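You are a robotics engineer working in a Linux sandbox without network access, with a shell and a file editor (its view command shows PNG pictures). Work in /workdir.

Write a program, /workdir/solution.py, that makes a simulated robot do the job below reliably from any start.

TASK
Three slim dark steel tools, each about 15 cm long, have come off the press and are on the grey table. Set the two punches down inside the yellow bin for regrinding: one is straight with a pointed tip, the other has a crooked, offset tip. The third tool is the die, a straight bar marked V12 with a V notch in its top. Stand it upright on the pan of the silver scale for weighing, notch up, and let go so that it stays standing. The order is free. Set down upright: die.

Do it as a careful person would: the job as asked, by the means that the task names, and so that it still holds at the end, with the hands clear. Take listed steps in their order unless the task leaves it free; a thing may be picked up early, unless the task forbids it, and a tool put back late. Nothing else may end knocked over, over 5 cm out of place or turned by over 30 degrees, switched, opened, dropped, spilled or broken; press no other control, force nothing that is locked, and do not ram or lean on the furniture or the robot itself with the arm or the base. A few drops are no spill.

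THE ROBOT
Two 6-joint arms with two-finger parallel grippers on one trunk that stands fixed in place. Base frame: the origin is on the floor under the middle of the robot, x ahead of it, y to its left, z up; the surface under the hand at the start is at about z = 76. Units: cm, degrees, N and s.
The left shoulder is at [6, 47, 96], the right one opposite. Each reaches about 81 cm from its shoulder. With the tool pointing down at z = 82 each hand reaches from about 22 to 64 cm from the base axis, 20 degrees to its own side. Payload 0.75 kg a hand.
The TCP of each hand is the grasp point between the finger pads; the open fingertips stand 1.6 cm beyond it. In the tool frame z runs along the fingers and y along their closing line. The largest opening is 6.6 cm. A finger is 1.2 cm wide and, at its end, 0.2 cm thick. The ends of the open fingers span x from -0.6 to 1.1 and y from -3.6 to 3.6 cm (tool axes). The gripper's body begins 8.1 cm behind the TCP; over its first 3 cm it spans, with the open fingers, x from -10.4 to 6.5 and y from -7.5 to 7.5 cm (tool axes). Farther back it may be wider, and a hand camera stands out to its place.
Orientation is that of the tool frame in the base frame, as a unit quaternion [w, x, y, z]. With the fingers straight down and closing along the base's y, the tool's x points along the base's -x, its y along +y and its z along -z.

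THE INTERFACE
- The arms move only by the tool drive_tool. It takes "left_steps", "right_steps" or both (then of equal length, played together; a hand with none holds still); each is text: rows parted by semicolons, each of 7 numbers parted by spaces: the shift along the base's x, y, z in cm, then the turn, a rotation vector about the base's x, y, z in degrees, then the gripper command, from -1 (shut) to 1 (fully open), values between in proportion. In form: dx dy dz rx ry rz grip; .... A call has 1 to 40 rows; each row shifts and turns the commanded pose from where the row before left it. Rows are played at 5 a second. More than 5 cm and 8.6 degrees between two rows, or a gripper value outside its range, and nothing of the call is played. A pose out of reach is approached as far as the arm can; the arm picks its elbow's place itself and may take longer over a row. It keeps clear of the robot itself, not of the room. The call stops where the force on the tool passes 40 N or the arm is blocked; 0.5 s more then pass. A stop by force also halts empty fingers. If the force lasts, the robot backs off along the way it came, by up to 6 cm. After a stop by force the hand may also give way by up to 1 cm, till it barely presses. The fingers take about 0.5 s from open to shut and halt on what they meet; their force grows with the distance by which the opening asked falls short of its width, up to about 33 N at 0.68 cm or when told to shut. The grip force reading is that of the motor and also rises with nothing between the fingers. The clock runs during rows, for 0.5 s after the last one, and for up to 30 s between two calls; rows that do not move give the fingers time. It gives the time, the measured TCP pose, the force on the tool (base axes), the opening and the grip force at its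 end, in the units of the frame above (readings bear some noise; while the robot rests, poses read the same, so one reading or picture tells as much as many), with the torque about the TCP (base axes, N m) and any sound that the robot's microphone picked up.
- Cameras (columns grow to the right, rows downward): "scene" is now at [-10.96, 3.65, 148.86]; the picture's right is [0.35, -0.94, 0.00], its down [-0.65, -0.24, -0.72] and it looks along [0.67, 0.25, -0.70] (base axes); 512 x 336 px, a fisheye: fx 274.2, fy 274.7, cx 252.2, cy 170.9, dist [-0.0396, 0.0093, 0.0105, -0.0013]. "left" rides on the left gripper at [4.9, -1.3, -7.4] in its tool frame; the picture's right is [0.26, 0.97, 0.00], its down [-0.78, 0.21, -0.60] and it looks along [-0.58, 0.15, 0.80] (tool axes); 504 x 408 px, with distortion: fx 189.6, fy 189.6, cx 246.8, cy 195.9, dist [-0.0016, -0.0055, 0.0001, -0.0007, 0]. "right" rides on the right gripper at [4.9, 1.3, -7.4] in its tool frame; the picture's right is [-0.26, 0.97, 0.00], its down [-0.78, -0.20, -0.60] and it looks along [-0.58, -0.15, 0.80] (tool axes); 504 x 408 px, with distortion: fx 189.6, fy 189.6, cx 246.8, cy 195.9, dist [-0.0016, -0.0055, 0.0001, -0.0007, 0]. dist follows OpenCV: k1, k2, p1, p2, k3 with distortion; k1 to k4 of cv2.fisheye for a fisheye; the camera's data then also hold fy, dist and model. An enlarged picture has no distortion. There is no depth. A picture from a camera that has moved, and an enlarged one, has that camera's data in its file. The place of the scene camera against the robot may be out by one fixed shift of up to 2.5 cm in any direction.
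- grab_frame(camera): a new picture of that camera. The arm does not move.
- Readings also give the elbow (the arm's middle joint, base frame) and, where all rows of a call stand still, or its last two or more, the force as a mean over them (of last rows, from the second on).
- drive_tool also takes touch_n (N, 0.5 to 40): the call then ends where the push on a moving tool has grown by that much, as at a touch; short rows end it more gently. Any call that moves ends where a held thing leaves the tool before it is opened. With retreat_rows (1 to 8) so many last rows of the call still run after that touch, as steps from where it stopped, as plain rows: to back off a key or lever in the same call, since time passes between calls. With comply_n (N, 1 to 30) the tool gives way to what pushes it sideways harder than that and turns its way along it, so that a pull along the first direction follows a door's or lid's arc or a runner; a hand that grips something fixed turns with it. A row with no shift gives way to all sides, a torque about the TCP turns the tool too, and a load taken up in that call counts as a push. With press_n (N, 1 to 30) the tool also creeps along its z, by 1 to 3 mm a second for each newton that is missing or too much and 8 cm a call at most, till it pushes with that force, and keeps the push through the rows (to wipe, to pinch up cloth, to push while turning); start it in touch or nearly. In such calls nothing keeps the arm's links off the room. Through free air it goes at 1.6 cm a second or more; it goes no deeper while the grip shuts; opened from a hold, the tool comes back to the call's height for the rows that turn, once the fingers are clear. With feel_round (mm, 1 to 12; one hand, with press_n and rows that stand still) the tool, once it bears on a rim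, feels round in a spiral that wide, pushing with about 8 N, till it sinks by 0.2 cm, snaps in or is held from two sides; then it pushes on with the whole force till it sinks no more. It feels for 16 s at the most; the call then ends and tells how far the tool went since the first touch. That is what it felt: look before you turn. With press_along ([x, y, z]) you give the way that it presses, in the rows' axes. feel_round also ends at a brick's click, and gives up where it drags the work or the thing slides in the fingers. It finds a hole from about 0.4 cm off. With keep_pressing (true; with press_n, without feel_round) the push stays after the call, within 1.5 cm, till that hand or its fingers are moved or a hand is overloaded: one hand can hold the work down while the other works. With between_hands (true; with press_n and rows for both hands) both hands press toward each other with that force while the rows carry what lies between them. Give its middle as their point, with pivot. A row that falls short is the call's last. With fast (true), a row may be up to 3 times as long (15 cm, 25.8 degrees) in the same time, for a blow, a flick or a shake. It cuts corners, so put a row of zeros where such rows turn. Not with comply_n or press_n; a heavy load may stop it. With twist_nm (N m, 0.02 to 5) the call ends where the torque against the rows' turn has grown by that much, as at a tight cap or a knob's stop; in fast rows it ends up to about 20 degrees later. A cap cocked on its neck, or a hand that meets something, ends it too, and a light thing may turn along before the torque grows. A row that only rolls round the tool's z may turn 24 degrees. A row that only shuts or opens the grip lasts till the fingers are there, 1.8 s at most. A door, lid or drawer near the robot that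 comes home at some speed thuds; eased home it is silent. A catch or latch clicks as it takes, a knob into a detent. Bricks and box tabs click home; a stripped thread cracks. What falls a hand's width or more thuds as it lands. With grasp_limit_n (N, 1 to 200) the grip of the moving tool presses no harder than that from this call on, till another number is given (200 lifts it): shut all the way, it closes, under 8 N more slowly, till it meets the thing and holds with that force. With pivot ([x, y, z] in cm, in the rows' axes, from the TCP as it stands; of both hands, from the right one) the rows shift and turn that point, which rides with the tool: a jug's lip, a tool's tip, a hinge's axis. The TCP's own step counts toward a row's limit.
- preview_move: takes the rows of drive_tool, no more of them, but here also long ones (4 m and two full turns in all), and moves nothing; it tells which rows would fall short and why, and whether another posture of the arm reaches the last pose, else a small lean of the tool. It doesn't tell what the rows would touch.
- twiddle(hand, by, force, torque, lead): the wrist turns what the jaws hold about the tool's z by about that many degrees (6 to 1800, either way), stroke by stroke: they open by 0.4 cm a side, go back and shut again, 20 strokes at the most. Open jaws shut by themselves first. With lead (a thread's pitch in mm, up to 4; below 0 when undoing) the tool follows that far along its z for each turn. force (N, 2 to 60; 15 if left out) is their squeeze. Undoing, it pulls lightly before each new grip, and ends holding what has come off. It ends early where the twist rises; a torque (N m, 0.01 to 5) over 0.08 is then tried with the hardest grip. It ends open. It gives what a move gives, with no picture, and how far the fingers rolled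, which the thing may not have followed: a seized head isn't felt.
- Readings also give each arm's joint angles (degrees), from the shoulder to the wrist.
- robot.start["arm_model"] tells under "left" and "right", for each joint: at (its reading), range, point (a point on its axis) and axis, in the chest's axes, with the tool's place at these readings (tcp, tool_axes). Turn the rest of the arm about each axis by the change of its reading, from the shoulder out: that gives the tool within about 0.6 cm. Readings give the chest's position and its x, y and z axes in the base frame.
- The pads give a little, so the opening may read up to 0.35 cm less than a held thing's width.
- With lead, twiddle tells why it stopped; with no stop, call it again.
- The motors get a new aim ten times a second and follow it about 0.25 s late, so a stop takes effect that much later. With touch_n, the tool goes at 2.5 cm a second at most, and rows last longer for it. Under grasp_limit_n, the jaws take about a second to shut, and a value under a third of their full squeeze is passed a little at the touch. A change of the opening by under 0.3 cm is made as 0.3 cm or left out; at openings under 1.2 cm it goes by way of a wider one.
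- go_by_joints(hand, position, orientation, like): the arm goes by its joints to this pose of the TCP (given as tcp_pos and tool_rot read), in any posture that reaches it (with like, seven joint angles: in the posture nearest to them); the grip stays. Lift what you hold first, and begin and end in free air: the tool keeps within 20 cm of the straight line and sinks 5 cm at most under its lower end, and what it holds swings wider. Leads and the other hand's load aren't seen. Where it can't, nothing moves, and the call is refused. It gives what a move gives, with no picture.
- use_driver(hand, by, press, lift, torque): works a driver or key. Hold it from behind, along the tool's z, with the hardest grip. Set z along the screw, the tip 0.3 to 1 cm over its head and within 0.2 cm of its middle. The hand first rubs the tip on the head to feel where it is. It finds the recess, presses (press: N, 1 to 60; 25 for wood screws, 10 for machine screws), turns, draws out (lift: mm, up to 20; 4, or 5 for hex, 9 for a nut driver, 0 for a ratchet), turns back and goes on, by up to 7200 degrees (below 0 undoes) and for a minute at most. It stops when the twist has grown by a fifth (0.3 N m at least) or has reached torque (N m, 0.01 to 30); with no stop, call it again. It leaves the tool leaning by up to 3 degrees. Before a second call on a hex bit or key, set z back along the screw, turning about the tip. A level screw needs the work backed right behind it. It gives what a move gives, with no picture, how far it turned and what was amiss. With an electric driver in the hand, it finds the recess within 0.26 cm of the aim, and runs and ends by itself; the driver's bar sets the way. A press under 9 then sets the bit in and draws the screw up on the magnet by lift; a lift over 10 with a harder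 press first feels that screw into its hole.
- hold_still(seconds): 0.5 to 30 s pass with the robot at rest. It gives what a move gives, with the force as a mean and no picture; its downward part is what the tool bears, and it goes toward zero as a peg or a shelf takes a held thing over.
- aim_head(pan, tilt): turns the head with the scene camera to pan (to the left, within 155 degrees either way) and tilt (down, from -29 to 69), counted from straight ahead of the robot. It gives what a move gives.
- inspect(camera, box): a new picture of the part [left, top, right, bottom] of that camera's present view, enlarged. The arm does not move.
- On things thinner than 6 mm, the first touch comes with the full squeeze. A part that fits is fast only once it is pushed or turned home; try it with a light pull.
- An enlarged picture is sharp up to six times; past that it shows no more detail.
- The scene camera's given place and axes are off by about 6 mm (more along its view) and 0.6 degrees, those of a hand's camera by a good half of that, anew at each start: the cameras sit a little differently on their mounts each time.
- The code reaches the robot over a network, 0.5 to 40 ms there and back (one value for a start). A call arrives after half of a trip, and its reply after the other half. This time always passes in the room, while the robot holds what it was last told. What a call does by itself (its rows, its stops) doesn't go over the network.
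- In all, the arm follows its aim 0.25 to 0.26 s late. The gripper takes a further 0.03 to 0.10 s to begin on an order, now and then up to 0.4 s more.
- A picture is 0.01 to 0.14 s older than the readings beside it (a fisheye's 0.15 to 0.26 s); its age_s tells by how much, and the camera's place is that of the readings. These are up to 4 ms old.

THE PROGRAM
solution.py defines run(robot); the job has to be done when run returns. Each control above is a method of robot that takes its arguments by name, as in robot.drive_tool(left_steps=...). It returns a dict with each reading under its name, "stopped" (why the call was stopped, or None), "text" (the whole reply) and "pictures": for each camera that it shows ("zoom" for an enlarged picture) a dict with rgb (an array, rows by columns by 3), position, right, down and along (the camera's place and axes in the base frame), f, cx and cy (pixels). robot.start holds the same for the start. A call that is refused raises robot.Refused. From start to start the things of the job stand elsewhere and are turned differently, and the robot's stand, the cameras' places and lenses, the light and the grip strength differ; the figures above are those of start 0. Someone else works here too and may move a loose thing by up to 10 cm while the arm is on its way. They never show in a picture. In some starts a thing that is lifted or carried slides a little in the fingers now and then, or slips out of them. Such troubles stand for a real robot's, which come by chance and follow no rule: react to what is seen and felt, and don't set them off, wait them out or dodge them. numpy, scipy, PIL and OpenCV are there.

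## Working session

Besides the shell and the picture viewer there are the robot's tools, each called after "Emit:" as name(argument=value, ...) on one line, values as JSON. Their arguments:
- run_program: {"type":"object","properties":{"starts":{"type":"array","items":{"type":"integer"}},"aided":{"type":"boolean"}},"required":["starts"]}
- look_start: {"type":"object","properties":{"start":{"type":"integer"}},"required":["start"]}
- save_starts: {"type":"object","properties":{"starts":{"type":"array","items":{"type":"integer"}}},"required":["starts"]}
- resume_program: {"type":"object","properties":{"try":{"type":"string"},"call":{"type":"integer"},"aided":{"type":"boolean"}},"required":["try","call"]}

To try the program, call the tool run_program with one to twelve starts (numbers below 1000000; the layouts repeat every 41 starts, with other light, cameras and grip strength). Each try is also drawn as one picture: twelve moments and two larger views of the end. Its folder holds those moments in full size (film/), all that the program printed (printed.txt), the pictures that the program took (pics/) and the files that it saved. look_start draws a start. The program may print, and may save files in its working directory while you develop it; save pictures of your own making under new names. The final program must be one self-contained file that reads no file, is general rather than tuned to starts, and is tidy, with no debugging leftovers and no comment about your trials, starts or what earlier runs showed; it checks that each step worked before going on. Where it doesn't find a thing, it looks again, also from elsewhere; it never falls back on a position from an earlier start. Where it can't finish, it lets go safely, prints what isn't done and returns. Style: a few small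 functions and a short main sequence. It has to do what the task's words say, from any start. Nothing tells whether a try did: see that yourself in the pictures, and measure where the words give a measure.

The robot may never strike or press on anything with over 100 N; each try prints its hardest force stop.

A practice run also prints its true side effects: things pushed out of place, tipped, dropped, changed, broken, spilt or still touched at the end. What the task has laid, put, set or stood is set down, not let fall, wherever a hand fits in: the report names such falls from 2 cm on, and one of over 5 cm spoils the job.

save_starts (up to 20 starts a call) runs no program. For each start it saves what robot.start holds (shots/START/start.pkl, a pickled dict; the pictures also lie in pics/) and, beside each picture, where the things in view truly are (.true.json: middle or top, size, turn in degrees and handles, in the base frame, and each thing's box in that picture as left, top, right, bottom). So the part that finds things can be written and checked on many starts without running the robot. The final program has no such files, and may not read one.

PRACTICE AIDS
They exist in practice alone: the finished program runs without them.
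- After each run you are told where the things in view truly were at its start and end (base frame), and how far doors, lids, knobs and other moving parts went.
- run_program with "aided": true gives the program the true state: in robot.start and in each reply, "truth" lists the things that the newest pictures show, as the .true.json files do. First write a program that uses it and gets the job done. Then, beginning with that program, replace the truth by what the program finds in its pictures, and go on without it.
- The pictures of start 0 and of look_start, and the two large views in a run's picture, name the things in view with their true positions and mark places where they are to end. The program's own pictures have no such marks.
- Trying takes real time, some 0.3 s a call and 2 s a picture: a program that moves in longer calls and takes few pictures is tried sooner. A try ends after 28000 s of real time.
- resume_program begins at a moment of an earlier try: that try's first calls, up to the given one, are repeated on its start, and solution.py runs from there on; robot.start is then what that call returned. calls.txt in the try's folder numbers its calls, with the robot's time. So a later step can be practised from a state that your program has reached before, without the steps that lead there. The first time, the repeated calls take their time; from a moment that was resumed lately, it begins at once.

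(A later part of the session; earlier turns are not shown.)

```bash
cd /workdir; ls; wc -l src/*; cat mk.sh; cat src/p7_job.py
```

```text
dev.py
devwrap.py
e1.py
e2.py
e3.py
edit.py
ev.sh
exp_common.py
lib0.py
mk.sh
mont.py
ortho.py
pics
rep.py
rr.sh
runs
shots
solution.py
src
start0
t1.py
t10.py
t11.py
t12.py
t13.py
t14.py
t15.py
t16.py
t17.py
t18.py
t19.py
t2.py
t20.py
t21.py
t22.py
t23.py
t24.py
t25.py
t26.py
t27.py
t28.py
t29.py
t3.py
t30.py
t31.py
t32.py
t33.py
t34.py
t35.py
t36.py
t37.py
t38.py
t39.py
t4.py
t40.py
t41.py
t42.py
t43.py
t44.py
t5.py
t6.py
t7.py
t8.py
t9.py
t_overlay.py
tab.py
v
   69 src/p1_geometry.py
   73 src/p2_shapes.py
  204 src/p3_vision.py
  191 src/p4_arm.py
  252 src/p5_cell.py
  130 src/p6_plans.py
  240 src/p7_job.py
 1159 total
#!/bin/bash
# mk.sh exp.py : experiment on top of src p1..p3 ; mk.sh dev : whole program with logging ; mk.sh final
cd /workdir
case $1 in
 final) cat src/p*.py > solution.py;;
 dev) cat src/p*.py devwrap.py > solution.py; [ -n "$2" ] && echo "_TEST=$2" >> solution.py;;
 *) cat src/p[123]*.py exp_common.py $1 devwrap.py > solution.py;;
esac
python3 -c "import ast;ast.parse(open('solution.py').read())"


# ---------------------------------------------------------------- the job

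ATTEMPTS = 8
SAFE_LEAN, SLANT = 2.2, 40


def confirm(cell, arm, thing, limit):
    """Measures the thing anew, and makes sure that it is within that distance of where it was."""
    before = thing.pose
    if not cell.look_at(thing, arm):
        raise Trouble(f'the {thing.name} is not where it was')
    change = step_between(before, thing.pose)
    if norm(change[:3]) > limit or norm(change[3:]) > 15:
        raise Trouble(f'the {thing.name} has been moved')


def pick(cell, arm, thing, tool, opening):
    """Closes in on the thing in stages, looking at it between them, then grips and lifts it."""
    grasp = inverse(thing.pose) @ tool
    cell.other(arm).park()
    arm.grip(opening)
    arm.travel(arm.within_reach(backed_off(tool, thing, 12)))
    for back, limit in ((4.5, 3.0), (0 if thing.stands else 1.8, 1.5)):
        confirm(cell, arm, thing, limit)
        target = backed_off(thing.pose @ grasp, thing, back)
        if not arm.follow([backed_off(target, thing, 0.3)], back / 8 + 0.5):
            raise Trouble(f'the hand was stopped on its way to the {thing.name}')
        arm.settle(target, 0.3 + back / 10)
    if not thing.stands:
        arm.feel_down(target[2, 3] - back - 0.7)
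        confirm(cell, arm, thing, 2.0)
    arm.grip(0)
    if not 1 < arm.width < 4.5:
        raise Trouble(f'the fingers missed the {thing.name}')
    arm.load, arm.taken_at = thing, arm.pose
    arm.follow([stepped(arm.pose, 5.5 * UP)], 0.7)
    return arm


def let_go(arm, opening, way_out):
    """Opens the fingers and draws back. Where the thing has come to rest is left to the next look."""
    arm.load.pose = None
    arm.grip(opening)
    arm.follow([way_out], 1.0)


def above(arm, tool):
    return arm.within_reach(pose([*tool[:2, 3], TRAVEL_HEIGHT], turn_of(tool)))


def take_punch(cell, punch):
    """Picks the punch up with the arm and the grasp that can lay it lowest in the bin."""
    tools, options = grasps(punch), []
    # Its long part should point down from the fingers, and to the side where the hand's camera sees it.
    to_camera, _, down = unit(apply(inverse(tools), [punch.middle]))[:, 0].T
    for arm in cell.arms:
        costs = grasp_cost(cell, arm, punch, tools, LYING_OPENING) + 5 * excess(0.45, down) + (to_camera < 0)
        for alike in np.arange(len(tools)).reshape(-1, len(LYING_SLANTS)):
            options += [(costs[i], arm, tools[i]) for i in alike[costs[alike].argsort()[:3]] if costs[i] < HOPELESS]
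    if not options:
        punch.pose = None
        raise Trouble(f'no hand can get at the {punch.name}')
    best = np.inf, None, None
    for cost, arm, tool in sorted(options, key=lambda option: option[0]):
        if cost + 4.2 < best[0]:
            total = cost + plan_laying(cell, arm, punch, inverse(tool) @ punch.pose)[0]
            best = min(best, (total, arm, tool), key=lambda option: option[0])
    return pick(cell, best[1], punch, best[2], LYING_OPENING)


def lay_in_bin(cell, arm):
    """Lowers the punch till its long end lies on the bin's floor, and on as far as the hand fits; then lets go."""
    punch = arm.load
    tool = plan_laying(cell, arm, punch, arm.held)[1]
    arm.travel(above(arm, tool))
    cell.look_at_load(arm)
    _, tool, touch, _ = plan_laying(cell, arm, punch, arm.held, near=tool, freedom=0.8)
    arm.travel(stepped(touch, 3.5 * UP))
    arm.settle(stepped(touch, 3 * UP), 0.5)
    cell.look_at_load(arm)
    _, tool, touch, eased = plan_laying(cell, arm, punch, arm.held, near=tool, freedom=0.25)
    arm.follow([touch, tool], 0.4)
    punch.pose = arm.pose @ eased
    cell.look_at_load(arm)
    corners, atop_other_punch = apply(inverse(cell.bin.pose), punch.corners), BIN_FLOOR + 2 * HALF_THICK
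    if corners[:, 2].min() < atop_other_punch + 0.9 and (abs(corners[:, :2]) < BIN_HALF + 0.5).all():
        let_go(arm, RELEASE_OPENING, stepped(arm.pose, 4 * UP))
    arm.travel(above(arm, arm.pose))
    if arm.load:
        raise Trouble(f'the {punch.name} did not get down in the bin')


def punch_in_bin(cell, punch):
    """Looks down into the bin, again if its floor is not all in view; tells if it holds more steel than before."""
    before, arm = len(cell.covered), cell.left
    cell.other(arm).park()
    arm.grip(WIDE_OPEN)
    for _ in range(3):
        arm.travel(arm.within_reach(plan_bin_view(cell, arm)))
        if cell.look_in_bin(arm) > 0.97:
            break
    return (len(cell.covered) - before) * SPOT ** 2 > 6


def slant(held):
    """The angle between the fingers and the long axis of a held die."""
    return np.degrees(np.arctan2(-held[..., 0, 0], -held[..., 2, 0]))


def take_die(cell, die):
    """Picks the die up by its top, so that the right hand can stand it on the pan."""
    arm, tools = cell.right, grasps(die)
    costs, holds = grasp_cost(cell, arm, die, tools, WIDE_OPEN), inverse(tools) @ die.pose
    if costs.min() > HOPELESS:
        die.pose = None
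        raise Trouble('no hand can get at the die')
    if die.stands:
        costs += 0.7 * abs(holds[:, 1, 1]) + [plan_standing(arm, held, cell.pan)[0] for held in holds]
        return pick(cell, arm, die, tools[costs.argmin()], WIDE_OPEN)
    pick(cell, arm, die, tools[np.argmin(costs + 0.03 * abs(slant(holds) - 90))], WIDE_OPEN)
    cell.look_at_load(arm)
    return arm


def swing_plumb(cell, arm):
    """Eases the grip over the table till the die hangs in the fingers as if it had been taken standing."""
    pitch = SLANT
    for _ in range(4):
        if abs(slant(arm.held) - SLANT) < 15:
            return
        hanging = swung(arm.held, pitch - slant(arm.held))
        arm.travel(plan_standing(arm, hanging, cell.pan + (-26, -10, 2.5))[1])
        for limit in (9, 200):
            arm.drive(np.zeros((8, 6)), grasp_limit_n=limit)
        arm.load.pose = arm.pose @ hanging
        cell.look_at_load(arm)
        pitch = np.clip(pitch + SLANT - slant(arm.held), 10, 65)


def carry_to_pan(cell, arm, helper):
    """Holds the die over the pan, and brings the free hand's camera to where it sees both from the side."""
    target = stepped(plan_standing(arm, arm.held, cell.pan)[1], 5 * UP)
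    arm.travel(target, target[2, 3])
    toward = unit((cell.pan - helper.shoulder) * (1, 1, 0))
    helper.grip(WIDE_OPEN)
    helper.travel(tool_pose(cell.pan - 25 * toward + 24 * UP, bearing(toward), 40))
    cell.orient(helper)


def stand_on_pan(cell, arm):
    """Lowers the die step by step, righting it by sight, and lets go once it stands plumb on its foot."""
    die, helper = arm.load, cell.other(arm)
    swing_plumb(cell, arm)
    carry_to_pan(cell, arm, helper)
    for step in range(12):
        if cell.look_at_load(arm, helper) < 0.7 * SEEN:
            raise Trouble('the die is not seen in the fingers')
        gap, lean = die.corners[:, 2].min() - cell.pan[2], np.degrees(np.arccos(min(die.pose[2, 0], 1)))
        down, righting = gap < 0.3 + 0.1 * excess(step, 4), unit(np.cross(die.pose[:3, 0], UP)) * lean
        if lean > 12 or abs(die.middle - cell.pan)[:2].max() > 5.5:
            swing_plumb(cell, arm)
            carry_to_pan(cell, arm, helper)
        elif down and lean < SAFE_LEAN:
            arm.follow([stepped(arm.pose, -max(gap + 0.1, 0) * UP)], 0.2)
            return let_go(arm, WIDE_OPEN, arm.pose @ pose([0, 0, -11]))
        elif gap < 0.3:
            foot = apply(die.pose, [-7.5, 0, 0])
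            arm.follow([stepped(pose(foot, righting) @ pose(-foot) @ arm.pose, -0.1 * UP)], 0.2)
        else:
            # Turning about the wrist spares shoulder and elbow, whose friction swallows any small step back.
            wrist = arm.wrist(arm.pose) + arm.shoulder
            turn = pose(wrist, righting) @ pose(-wrist)
            wanted = gap - min(3, gap / 2 + 0.6) if lean < SAFE_LEAN or step > 2 else max(gap - 3, min(gap, 1.2))
            sink = apply(turn, die.corners)[:, 2].min() - cell.pan[2] - wanted
            arm.follow([stepped(turn @ arm.pose, -0.4 * sink * UP), stepped(turn @ arm.pose, -sink * UP)], 0.3)
    raise Trouble('the die does not come plumb')


def die_on_pan(cell, die):
    """Tells if the cameras show the die standing on the pan."""
    return cell.seek(die) and die.stands and abs(die.middle - cell.pan)[:2].max() < 7


def put_back(arm):
    """Sets the held thing down, where it was taken if the arm gets there."""
    with suppress(Trouble):
        arm.travel(stepped(arm.taken_at, 4 * UP))
    if arm.load:
        arm.follow([stepped(arm.pose, (TABLE - 1 - arm.load.corners[:, 2].min()) * UP)], 0.2, touch_n=12)
        let_go(arm, WIDE_OPEN, arm.pose @ pose([0, 0, -11]))


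def see_through(cell, thing, take, put, is_done):
    """Takes and puts the thing till a look shows it in its place; one that is lost is sought again."""
    for attempt in range(ATTEMPTS + 2):
        holder = next((arm for arm in cell.arms if arm.load is thing), None)
        try:
            if thing.pose is None and is_done(cell, thing):
                return True
            if attempt >= ATTEMPTS:
                if holder:
                    put_back(holder)
            elif thing.pose is not None or cell.seek(thing):
                put(cell, holder or take(cell, thing))
            else:
                print(f'the {thing.name} is nowhere to be seen')
                break
        except Trouble as trouble:
            print(trouble)
    return False


def look_round(cell):
    """Finds bin and scale, sets the cameras right by them, and finds the tools."""
    cell.back_away()
    cell.survey(*cell.landmarks)
    for landmark in cell.landmarks:
        if landmark.pose is None and not cell.scout(landmark):
            raise Trouble(f'the {landmark.name} is nowhere to be seen')
    cell.survey(cell.die, *cell.punches)


def run(robot):
    cell = Cell(robot)
    done = dict.fromkeys([cell.die, *cell.punches], False)
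    try:
        look_round(cell)
        see_through(cell, cell.die, take_die, stand_on_pan, die_on_pan)
        for punch in cell.punches:
            done[punch] = see_through(cell, punch, take_punch, lay_in_bin, punch_in_bin)
        cell.die.pose = None  # It has to be standing still at the end, so it is looked at anew.
        done[cell.die] = see_through(cell, cell.die, take_die, stand_on_pan, die_on_pan)
        cell.back_away()
    except Trouble as trouble:
        print(trouble)
    for thing in done:
        if not done[thing]:
            print(f'Not done: the {thing.name} is not seen in its place.')
```

```bash
cd /workdir; cat src/p4_arm.py src/p5_cell.py
```

```text
# ---------------------------------------------------------------- the arms

DOWN = pose(turn=[0, 180, 0])
ARM_LENGTH, EASY_REACH, HAND_LENGTH = 60.6, 54.5, 20.0
WIDE_OPEN, LYING_OPENING, RELEASE_OPENING = 6.6, 5.4, 3.6
TRAVEL_HEIGHT = TABLE + 27
FINGER = np.array([(x, y, z) for x, thickness, z in [(-.6, .3, 1.6), (1.1, .3, 1.6), (2.9, 2.2, -3.2), (2.9, 2.2, -4.5),
                                                     (-2.3, 2.4, -5), (2.2, 3, -8.1), (-2.3, 3, -8.1)]
                   for y in (0, thickness)])
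PAD = np.array([0.25, 0, 0.7])


class Trouble(Exception):
    """A step did not work; the job goes on with a new look."""


def tool_pose(at, heading, pitch=0.0, roll=0.0):
    """Fingers down with the camera looking toward `heading`, then pointed that way by `pitch` and rolled."""
    angles = np.stack(np.broadcast_arrays(heading, np.negative(pitch), roll), -1)
    return pose(at, Rotation.from_euler('ZYX', angles, degrees=True)) @ DOWN


def swung(held, angle):
    """A held thing's pose in the tool frame, once it has turned between the pads."""
    return pose(PAD, np.multiply.outer(angle, [0, 1, 0])) @ pose(-PAD) @ held


class Arm:
    """One arm. `pose` is where its tool truly is: the reading, put right by what the cameras last showed."""

    doubt = (0.6, 0.6, 0.6, 2.0, 2.0, 2.0)

    def __init__(self, robot, side):
        self.robot, self.side, self.sign = robot, side, 1 if side == 'left' else -1
        self.shoulder = np.add(robot.start['chest position'], robot.start['arm_model'][side]['point'][1])
        self.reply, self.error, self.bias = robot.start, np.eye(4), np.zeros(3)
        self.opening, self.load, self.taken_at, self.picture = WIDE_OPEN, None, None, None
        self.expected = self.read
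        self.mount = inverse(self.read) @ camera_pose(robot.start['pictures'][side])

    @property
    def read(self):
        return pose(self.reply[self.side + '_tcp_pos'],
                    Rotation.from_quat(np.roll(self.reply[self.side + '_tool_rot'], -1)))

    @property
    def pose(self):
        return self.read @ self.error

    @pose.setter
    def pose(self, frame):
        self.error = inverse(self.read) @ frame

    @property
    def width(self):
        return self.reply[self.side + '_grip_width']

    @property
    def held(self):
        return inverse(self.pose) @ self.load.pose

    def hand_parts(self, width):
        """The hand as convex parts in the tool frame: two fingers, rail, body and the two camera housings."""
        finger = FINGER + (0, width / 2, 0)
        return [finger, finger * (1, -1, 1), box((-2.6, 2.6), (-7.5, 7.5), (-10.6, -8.1)),
                box((-3, 3), (-3, 3), (-23, -10)), box((3.9, 6.3), (0, -2.5 * self.sign), (-9, -6.5)),
                box((-10.4, -5.5), (-2.3, 2.3), (-14, -9.3))]

    def parts(self):
        """Hand and links as convex parts in the base frame."""
        joint = box(*[(-3.5, 3.5)] * 3)
        shoulder, elbow, wrist = self.shoulder, self.reply[self.side + '_elbow'], self.wrist(self.pose) + self.shoulder
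        links = [np.vstack([joint + a, joint + b]) for a, b in ((shoulder, elbow), (elbow, wrist))]
        return [apply(self.pose, part) for part in self.hand_parts(self.width)] + links

    def wrist(self, tools):
        return tools[..., :3, 3] - HAND_LENGTH * tools[..., :3, 2] - self.shoulder

    def against_forearm(self, tools):
        """The tools' turn in the forearm's axes: z along it, x to its underside."""
        wrist = self.wrist(tools)
        steep = np.arccos(unit(wrist)[..., 2]) + np.arccos(np.minimum(norm(wrist) / ARM_LENGTH, 1))
        forearm = Rotation.from_euler('ZY', np.stack([bearing(wrist), np.degrees(steep)], -1), degrees=True)
        return forearm.inv() * turn_of(tools)

    def strain(self, tools):
        """How near a tool pose comes to the arm's full stretch, its joint limits or a straight wrist."""
        distance = norm(self.wrist(tools))
        roll, bend, spin = abs(self.against_forearm(tools).as_euler('ZYZ', degrees=True)).T
        return (excess(distance, EASY_REACH) ** 2 / 2 + excess(22, distance) + excess(30, bend) ** 2 / 100
                + (excess(bend, 115) + excess(roll, 120) + excess(spin, 160)) / 4)

    def within_reach(self, tool, reach=EASY_REACH):
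        """The pose, leaned out or in as far as needed to keep the elbow bent and the wrist from flipping over."""
        leans = np.outer(sorted(np.arange(-45, 60, 0.25), key=abs), unit(np.cross(tool[:3, 3] - self.shoulder, UP)))
        leaned = pose(tool[:3, 3], Rotation.from_rotvec(leans, degrees=True) * turn_of(tool))
        down, aside, _ = self.against_forearm(leaned).apply(UP).T
        stretched = excess(norm(self.wrist(leaned)), reach + 1e-6)
        return leaned[np.argmin(stretched + 20 * excess(0.25, np.maximum(down, abs(aside))))]

    def polar(self, tool):
        """Bearing and distance from the shoulder, height, and the tool's heading off that bearing, pitch and roll."""
        out = tool[:3, 3] - self.shoulder
        heading, dip, roll = turn_of(tool @ DOWN).as_euler('ZYX', degrees=True)
        spin = (heading - bearing(out) + 180) % 360 - 180
        return np.array([bearing(out), norm(out[:2]), tool[2, 3], spin, -dip, roll])

    def from_polar(self, azimuth, distance, height, spin, pitch, roll):
        at = apply(pose([*self.shoulder[:2], height], azimuth * UP), [distance, 0, 0])
        return tool_pose(at, azimuth + spin, pitch, roll)

    def drive(self, steps, **options):
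        """Plays the steps and tells if they all ran; a held thing rides along."""
        grip = 2 * self.opening / WIDE_OPEN - 1
        held = self.held if self.load else None
        for first in range(0, len(steps), 40):
            rows = ';'.join(' '.join(f'{value:.4f}' for value in (*step, grip)) for step in steps[first:first + 40])
            try:
                self.reply = self.robot.drive_tool(**{self.side + '_steps': rows}, **options)
            except self.robot.Refused as refusal:
                raise Trouble(f'a move was refused: {refusal}') from refusal
            self.picture, self.bias = None, turn_of(self.error).as_rotvec(degrees=True)
            if self.load:
                self.load.pose = self.pose @ held
                if self.width < HALF_THICK:
                    lost, self.load, lost.pose = self.load, None, None
                    raise Trouble(f'the {lost.name} left the fingers')
            if self.reply['stopped']:
                return False
        return True

    def follow(self, path, speed, **options):
        """Moves through the tool poses at `speed` cm a row. Steps count from the reading, so sag stays made up for."""
        steps = []
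        for start, end in zip([self.pose, *path], path):
            step = step_between(start, end)
            count = int(max(norm(step[:3]) / speed, norm(step[3:]) / min(3 * speed, 8))) + 1
            steps += [step / count] * count
        return self.drive(steps, **options)

    def settle(self, target, slack=0.3):
        """Takes up what the soft joints lag behind."""
        for _ in range(4):
            miss = step_between(self.pose, target)
            near = norm(miss[:3]) < slack and norm(miss[3:]) < 5 * slack
            if near or not self.follow([stepped(self.pose, 0.8 * miss)], 0.5):
                break

    def feel_down(self, height):
        """Lowers the tool to that height or to a touch near it; a stop higher up comes from friction."""
        for touch in (8, 14, 20):
            self.follow([stepped(self.pose, (height - self.pose[2, 3]) * UP)], 0.15, touch_n=touch)
            if self.read[2, 3] < height + 1.45:
                return
        raise Trouble(f'the {self.side} hand does not get down')

    def sweep(self, stops, speed):
        """Moves through the polar stops, round the shoulder."""
        reach = max(EASY_REACH, norm(self.wrist(self.from_polar(*stops[-1]))))
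        path = []
        for start, end in zip([self.polar(self.pose), *stops], stops):
            change = abs(end - start)
            count = int(1.2 * max(norm(change[:3]) / speed, (change[0] + norm(change[3:])) / min(3 * speed, 8))) + 1
            path += [self.within_reach(self.from_polar(*at), reach) for at in np.linspace(start, end, count + 1)[1:]]
        return self.follow(path, 1.3 * speed)

    def travel(self, target, height=TRAVEL_HEIGHT):
        """Up, round at the lesser reach, and down to the target. Friction alone can stop a move, so it tries again."""
        for speed in np.array([1, 0.5, 0.3]) * (2 if self.load else 3.5):
            start, end = self.polar(self.pose), self.polar(target)
            inner, outer = sorted((start, end), key=lambda stop: stop[1])
            corner = np.r_[outer[0], inner[1:]]
            over = [np.r_[stop[:2], max(stop[2], height), stop[3:]] for stop in (start, corner, end)]
            near = norm(step_between(self.pose, target)[:2]) < 3 and abs(end - start)[3:].max() < 20
            if self.sweep([end] if near else [*over, end], speed) and norm(step_between(self.pose, target)[:3]) < 6:
                return
        raise Trouble(f'the {self.side} arm was stopped on its way')

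    def grip(self, opening):
        """Opens or shuts the fingers on the spot."""
        self.opening, self.load = opening, None
        if not any(self.drive(np.zeros((3, 6))) for _ in range(3)):
            raise Trouble(f'the {self.side} fingers were stopped')

    def park(self, aside=47, heading=0):
        """Waits on its own side, that far from the middle."""
        home = tool_pose([30, aside * self.sign, TABLE + 30], -heading * self.sign)
        if norm(step_between(self.pose, home)[:3]) > 5:
            self.travel(home)


# ---------------------------------------------------------------- finding things

RESTING = (2, 2, 0.01, 0.01, 0.01, 6)
LOOSE = (1.5, 1.5, 1.5, 8, 8, 8)
SEEN = 0.55
SPOT = 0.5
TILES = [(x, y, TABLE) for x in (34, 58) for y in (-36, -12, 12, 36)]


class Thing(Body):
    """`stances` are the ways it can rest; `holds` are points between parallel flanks, in its own frame."""

    def __init__(self, name, shape, stances, holds=()):
        super().__init__(None, RESTING, shape)
        self.name, self.stances, self.holds = name, stances, np.array(holds, float)

    @property
    def corners(self):
        return apply(self.pose, self.shape.corners)

    @property
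    def middle(self):
        return apply(self.pose, self.shape.corners.mean(0))

    @property
    def stands(self):
        return self.pose is not None and self.pose[2, 0] > 0.9


def spun(frame, most=180, step=5):
    """The pose turned about the vertical, step by step up to `most` degrees either way."""
    return [stepped(frame, [0, 0, 0, 0, 0, yaw]) for yaw in range(-most, most + 1, step)]


def candidates(thing, searches, half, cell, ground=None):
    """The trials worth fitting, best first, from sliding the start poses of each (view, starts) over the table."""
    found = [(score, guess, [view]) for view, starts in searches
             for score, guess in search(view, thing.shape, starts, half, cell) if score > 0
             if not ground or abs(apply(guess, thing.shape.corners)[:, 2].min() - ground(guess[:3, 3])[2]) < 1.5]
    found.sort(key=lambda each: -each[0])
    return [(guess, views) for score, guess, views in found if score >= 0.8 * found[0][0]]


class Cell:
    """The robot, its cameras and what they have shown."""

    def __init__(self, robot):
        self.robot = robot
        self.arms = self.left, self.right = Arm(robot, 'left'), Arm(robot, 'right')
        self.landmarks = self.bin, self.scale = Thing('bin', BIN, [np.eye(4)]), Thing('scale', SCALE, [np.eye(4)])
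        self.die = Thing('die', DIE, DIE_STANCES, [(5, 0, 0)])
        self.punches = [Thing('straight punch', STRAIGHT, STRAIGHT_STANCES, [(3.2, 0, 0), (-3.7, 0, 0)]),
                        Thing('offset punch', OFFSET, OFFSET_STANCES, [(3.3, 1, 0), (-3.7, -0.5, 0)])]
        self.covered = np.zeros((0, 3))
        robot.aim_head(pan=0, tilt=46)
        self.head_as_read = camera_pose(robot.grab_frame(camera='scene')['pictures']['scene'])
        self.head = Body(self.head_as_read, (1.2, 1.2, 1.2, 0.5, 0.5, 0.5))

    @property
    def pan(self):
        """The middle of the scale's pan."""
        return self.scale.pose[:3, 3] + (1.8, 0, PAN_HEIGHT)

    def other(self, arm):
        return self.left if arm is self.right else self.right

    def others(self, thing):
        """The other things whose places are known."""
        everything = *self.landmarks, self.die, *self.punches
        return [other for other in everything if other is not thing and other.pose is not None]

    def zoom(self, points=None, arm=None):
        """An enlarged picture that holds the points, or all the view, from that hand or else the scene camera."""
        camera = arm.side if arm else 'scene'
        lens = self.robot.start['pictures'][camera]
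        size = np.array(lens['rgb'].shape[1::-1])
        frame = [0, 0, *size]
        if points is not None:
            local = apply(inverse(arm.pose @ arm.mount if arm else self.head.pose), points)
            angle = np.arctan2(norm(local[:, :2]), local[:, 2])
            pixels = unit(local[:, :2]) * lens['f'] * (np.tan(angle) if arm else angle)[:, None]
            half = np.clip(np.ptp(pixels, axis=0).max() / 2 + 10, 43, 160)
            middle = np.clip((pixels.min(0) + pixels.max(0)) / 2 + (lens['cx'], lens['cy']), half, size - half)
            frame = [*(middle - half), *(middle + half)]
        return self.robot.inspect(camera=camera, box=[int(side) for side in frame])['pictures']['zoom']

    def scene_view(self, thing, picture=None):
        """The scene camera's view of the thing, from that picture or a new one."""
        self.head.expected = pose(self.head.pose[:3, 3], turn_of(self.head_as_read))
        view = View(picture or self.zoom(thing.corners), self.head, self.head_as_read)
        return self.masked(view, thing, self.left.parts() + self.right.parts())

    def hand_view(self, thing, arm):
        """The hand camera's view of the thing; its picture is kept till the arm moves."""
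        if arm.picture is None:
            arm.picture = self.zoom(arm=arm)
        arm.expected = arm.read @ pose(turn=0.8 * arm.bias)
        return self.masked(View(arm.picture, arm, arm.read), thing, arm.parts()[:3] + self.other(arm).parts())

    def masked(self, view, thing, parts):
        """Marks where those parts of the robot, and things in front, hide the thing."""
        eye = view.camera[:3, 3]
        for part in parts:
            if (apply(inverse(view.camera), part)[:, 2] > 1).any():
                outline = cv2.convexHull(np.float32(view.pixels(part)), returnPoints=False).ravel()
                view.paint(view.hidden, part[outline], 1)
        for other in self.others(thing):
            if other not in self.landmarks and (thing.pose is None or thing in self.landmarks):
                hides = np.ones(len(other.shape.faces), bool)
            elif thing.pose is not None:
                near, far = apply(inverse(other.pose), [eye, thing.middle])[:, None] - other.shape.middles
                hides = (near * other.shape.normals).sum(1) * (far * other.shape.normals).sum(1) < 0
            else:
                continue
            for face in compress(other.shape.faces, hides):
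                view.paint(view.hidden, apply(other.pose, face), 1)
        view.hidden = cv2.dilate(view.hidden, cv2.getStructuringElement(cv2.MORPH_ELLIPSE, (11, 11)))
        return view

    def track(self, landmark):
        """Measures bin or scale with the scene camera, also if it has been moved; gives the sights of it."""
        known = landmark.pose
        sights = best_fit(landmark, [(known, [self.scene_view(landmark)])], 8)
        if match(sights) < SEEN:
            wide = self.scene_view(landmark, self.zoom(landmark.middle + box((-22, 22), (-22, 22), (0,))))
            trials = candidates(landmark, [(wide, spun(known, 60))], 12, 1.0)
            moved = best_fit(landmark, trials or [(known, [wide])], 12)
            if match(moved) > SEEN:
                return moved
            landmark.pose = landmark.expected = known
        return sights

    def orient(self, *arms):
        """Finds by bin and scale how the cameras truly stand; gives the sights that show this."""
        landmarks = [landmark for landmark in self.landmarks if landmark.pose is not None]
        sights = [sight for landmark in landmarks for sight in self.track(landmark)]
        if landmarks:
            for arm in arms:
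                from_hand = [(self.hand_view(landmark, arm), landmark) for landmark in landmarks]
                align(arm, from_hand)
                sights += from_hand
            fit(sights, 8)
        return sights

    def ground(self, place):
        """The spot on which a thing at that place rests: on the table, on the scale or across the bin's rim."""
        for landmark, half, height in ((self.scale, SCALE_HALF, PAN_HEIGHT), (self.bin, BIN_HALF, BIN_HEIGHT)):
            if landmark.pose is not None and (abs(apply(inverse(landmark.pose), place)[:2]) < half).all():
                return np.r_[place[:2], TABLE + height]
        return np.r_[place[:2], TABLE]

    def places(self):
        """Spots round which to search, so that table, scale and bin are covered."""
        return TILES + [self.ground(other.pose[:3, 3]) for other in self.landmarks if other.pose is not None]

    def search_for(self, thing, places, arms=()):
        """Searches round each (view, place) for the thing, stance by stance; a second camera checks what is found."""
        thing.pose, thing.doubt, most = None, RESTING, 20 if thing is self.scale else 180
        support, best = self.orient(*arms), (SEEN, None)
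        for stance in thing.stances:
            searches = [(view, spun(pose(place) @ stance, most)) for view, place in places]
            trials = candidates(thing, searches, 13, 1.0 if thing in self.landmarks else 0.6, self.ground)
            for thing.pose, views in trials if arms else ():
                nearer = min(arms, key=lambda arm: norm(arm.pose[:3, 3] - thing.middle))
                views.append(self.scene_view(thing) if views[0].carrier is nearer else self.hand_view(thing, nearer))
            if not trials:
                continue
            sights = best_fit(thing, trials, 10, support)
            if thing.stands:
                views = [view for view, _ in sights]
                sights = best_fit(thing, [(guess, views) for guess in spun(thing.pose, 80, 20)], 10, support)
            best = max(best, (max(match(sights), match(sights[:1]) - 0.1), thing.pose), key=lambda each: each[0])
            if best[0] > SEEN + 0.08:
                break
        thing.pose = thing.expected = best[1]
        return thing.pose is not None

    def survey(self, *things):
        """Looks everything over with the scene camera; a thing that it misses is left without a pose."""
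        shots = [(self.zoom(place + box((-19, 19), (-19, 19), (0, 6))), place) for place in self.places()]
        for thing in things:
            thing.pose = None
            places = [(self.scene_view(thing, picture), place) for picture, place in shots]
            self.search_for(thing, places, () if thing in self.landmarks else self.arms)

    def scout(self, thing):
        """Seeks the thing with the hands' cameras, over one place after the other; tells if it is found."""
        for place in sorted(self.places(), key=lambda place: place[1]):
            arm = self.left if place[1] > 0 else self.right
            self.other(arm).park()
            azimuth, distance, *_ = arm.polar(pose(place))
            height = max(TRAVEL_HEIGHT, place[2] + 20)
            arm.travel(arm.within_reach(arm.from_polar(azimuth, max(distance - 12, 26), height, 0, 10, 0)))
            if self.search_for(thing, [(self.hand_view(thing, arm), place)], [arm]):
                break
        arm.park()
        return thing.pose is not None

    def seek(self, thing):
        """Looks for a thing whose place is not known, first from afar; tells if it is found."""
        self.back_away()
        self.survey(thing)
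        return thing.pose is not None or self.scout(thing)

    def back_away(self):
        """Brings the empty hands to where they are clear of everything and their cameras overlook the table."""
        for arm in (self.right, self.left):
            if arm.opening < RELEASE_OPENING:
                arm.grip(RELEASE_OPENING)
            arm.park(aside=25, heading=45)

    def look_at(self, thing, arm):
        """Measures a resting thing with the hand's camera, also if it has been moved; tells if it was seen."""
        support, known, half, enough = self.orient(arm), thing.pose, 11, SEEN - 0.05
        from_afar = best_fit(thing, [(known, [self.scene_view(thing)])], 8)
        if match(from_afar) > SEEN:
            support, known, half, enough = support + from_afar, thing.pose, 3, SEEN - 0.17
        view = self.hand_view(thing, arm)
        trials = [(known, [view])] + candidates(thing, [(view, spun(known, 60))], half, 0.4)
        if match(best_fit(thing, trials, 14, support)) < enough:
            thing.pose = None
        return thing.pose is not None

    def look_at_load(self, arm, *helpers):
        """Measures how the held thing sits; it may have slid or swung between the fingers."""
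        thing, held = arm.load, arm.held
        for helper in helpers:
            helper.picture = self.zoom(np.r_[self.scale.corners, thing.corners], helper)
        support = self.orient(arm, *helpers)
        thing.pose, thing.doubt = arm.pose @ held, LOOSE
        views = [self.hand_view(thing, each) for each in (arm, *helpers)] + [self.scene_view(thing)]
        swings = [arm.pose @ swung(held, angle) for angle in sorted(range(-60, 61, 12), key=abs)]
        if thing in self.punches:
            swings = [guess for guess in swings if guess[2, 3] < thing.pose[2, 3] + 0.01]  # It can only swing down.
        slides = [thing.pose @ pose([shift, 0, 0]) for shift in (-2.4, -1.2, 1.2, 2.4)]
        sights = best_fit(thing, [(guess, views) for guess in swings + slides], 16)
        fit(sights + support, 12)
        return match(sights)

    def look_in_bin(self, arm):
        """Notes which spots of the bin's floor are covered by steel; gives the share of the floor that it saw."""
        self.orient(arm)
        view = self.hand_view(self.bin, arm)
        spots = box(*(np.arange(1 - half, half - 0.9, SPOT) for half in BIN_HALF), (BIN_FLOOR + HALF_THICK,))
        pixels = view.pixels(apply(self.bin.pose, spots))[None]
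        red, green, blue = sample(view.rgb, pixels)[0].T
        shown = sample(view.hidden, pixels, 1, cv2.INTER_NEAREST)[0] == 0
        yellow = red - blue
        self.covered = spots[shown & (yellow < 0.35 * np.median(yellow[shown]))]
        return shown.mean()
```

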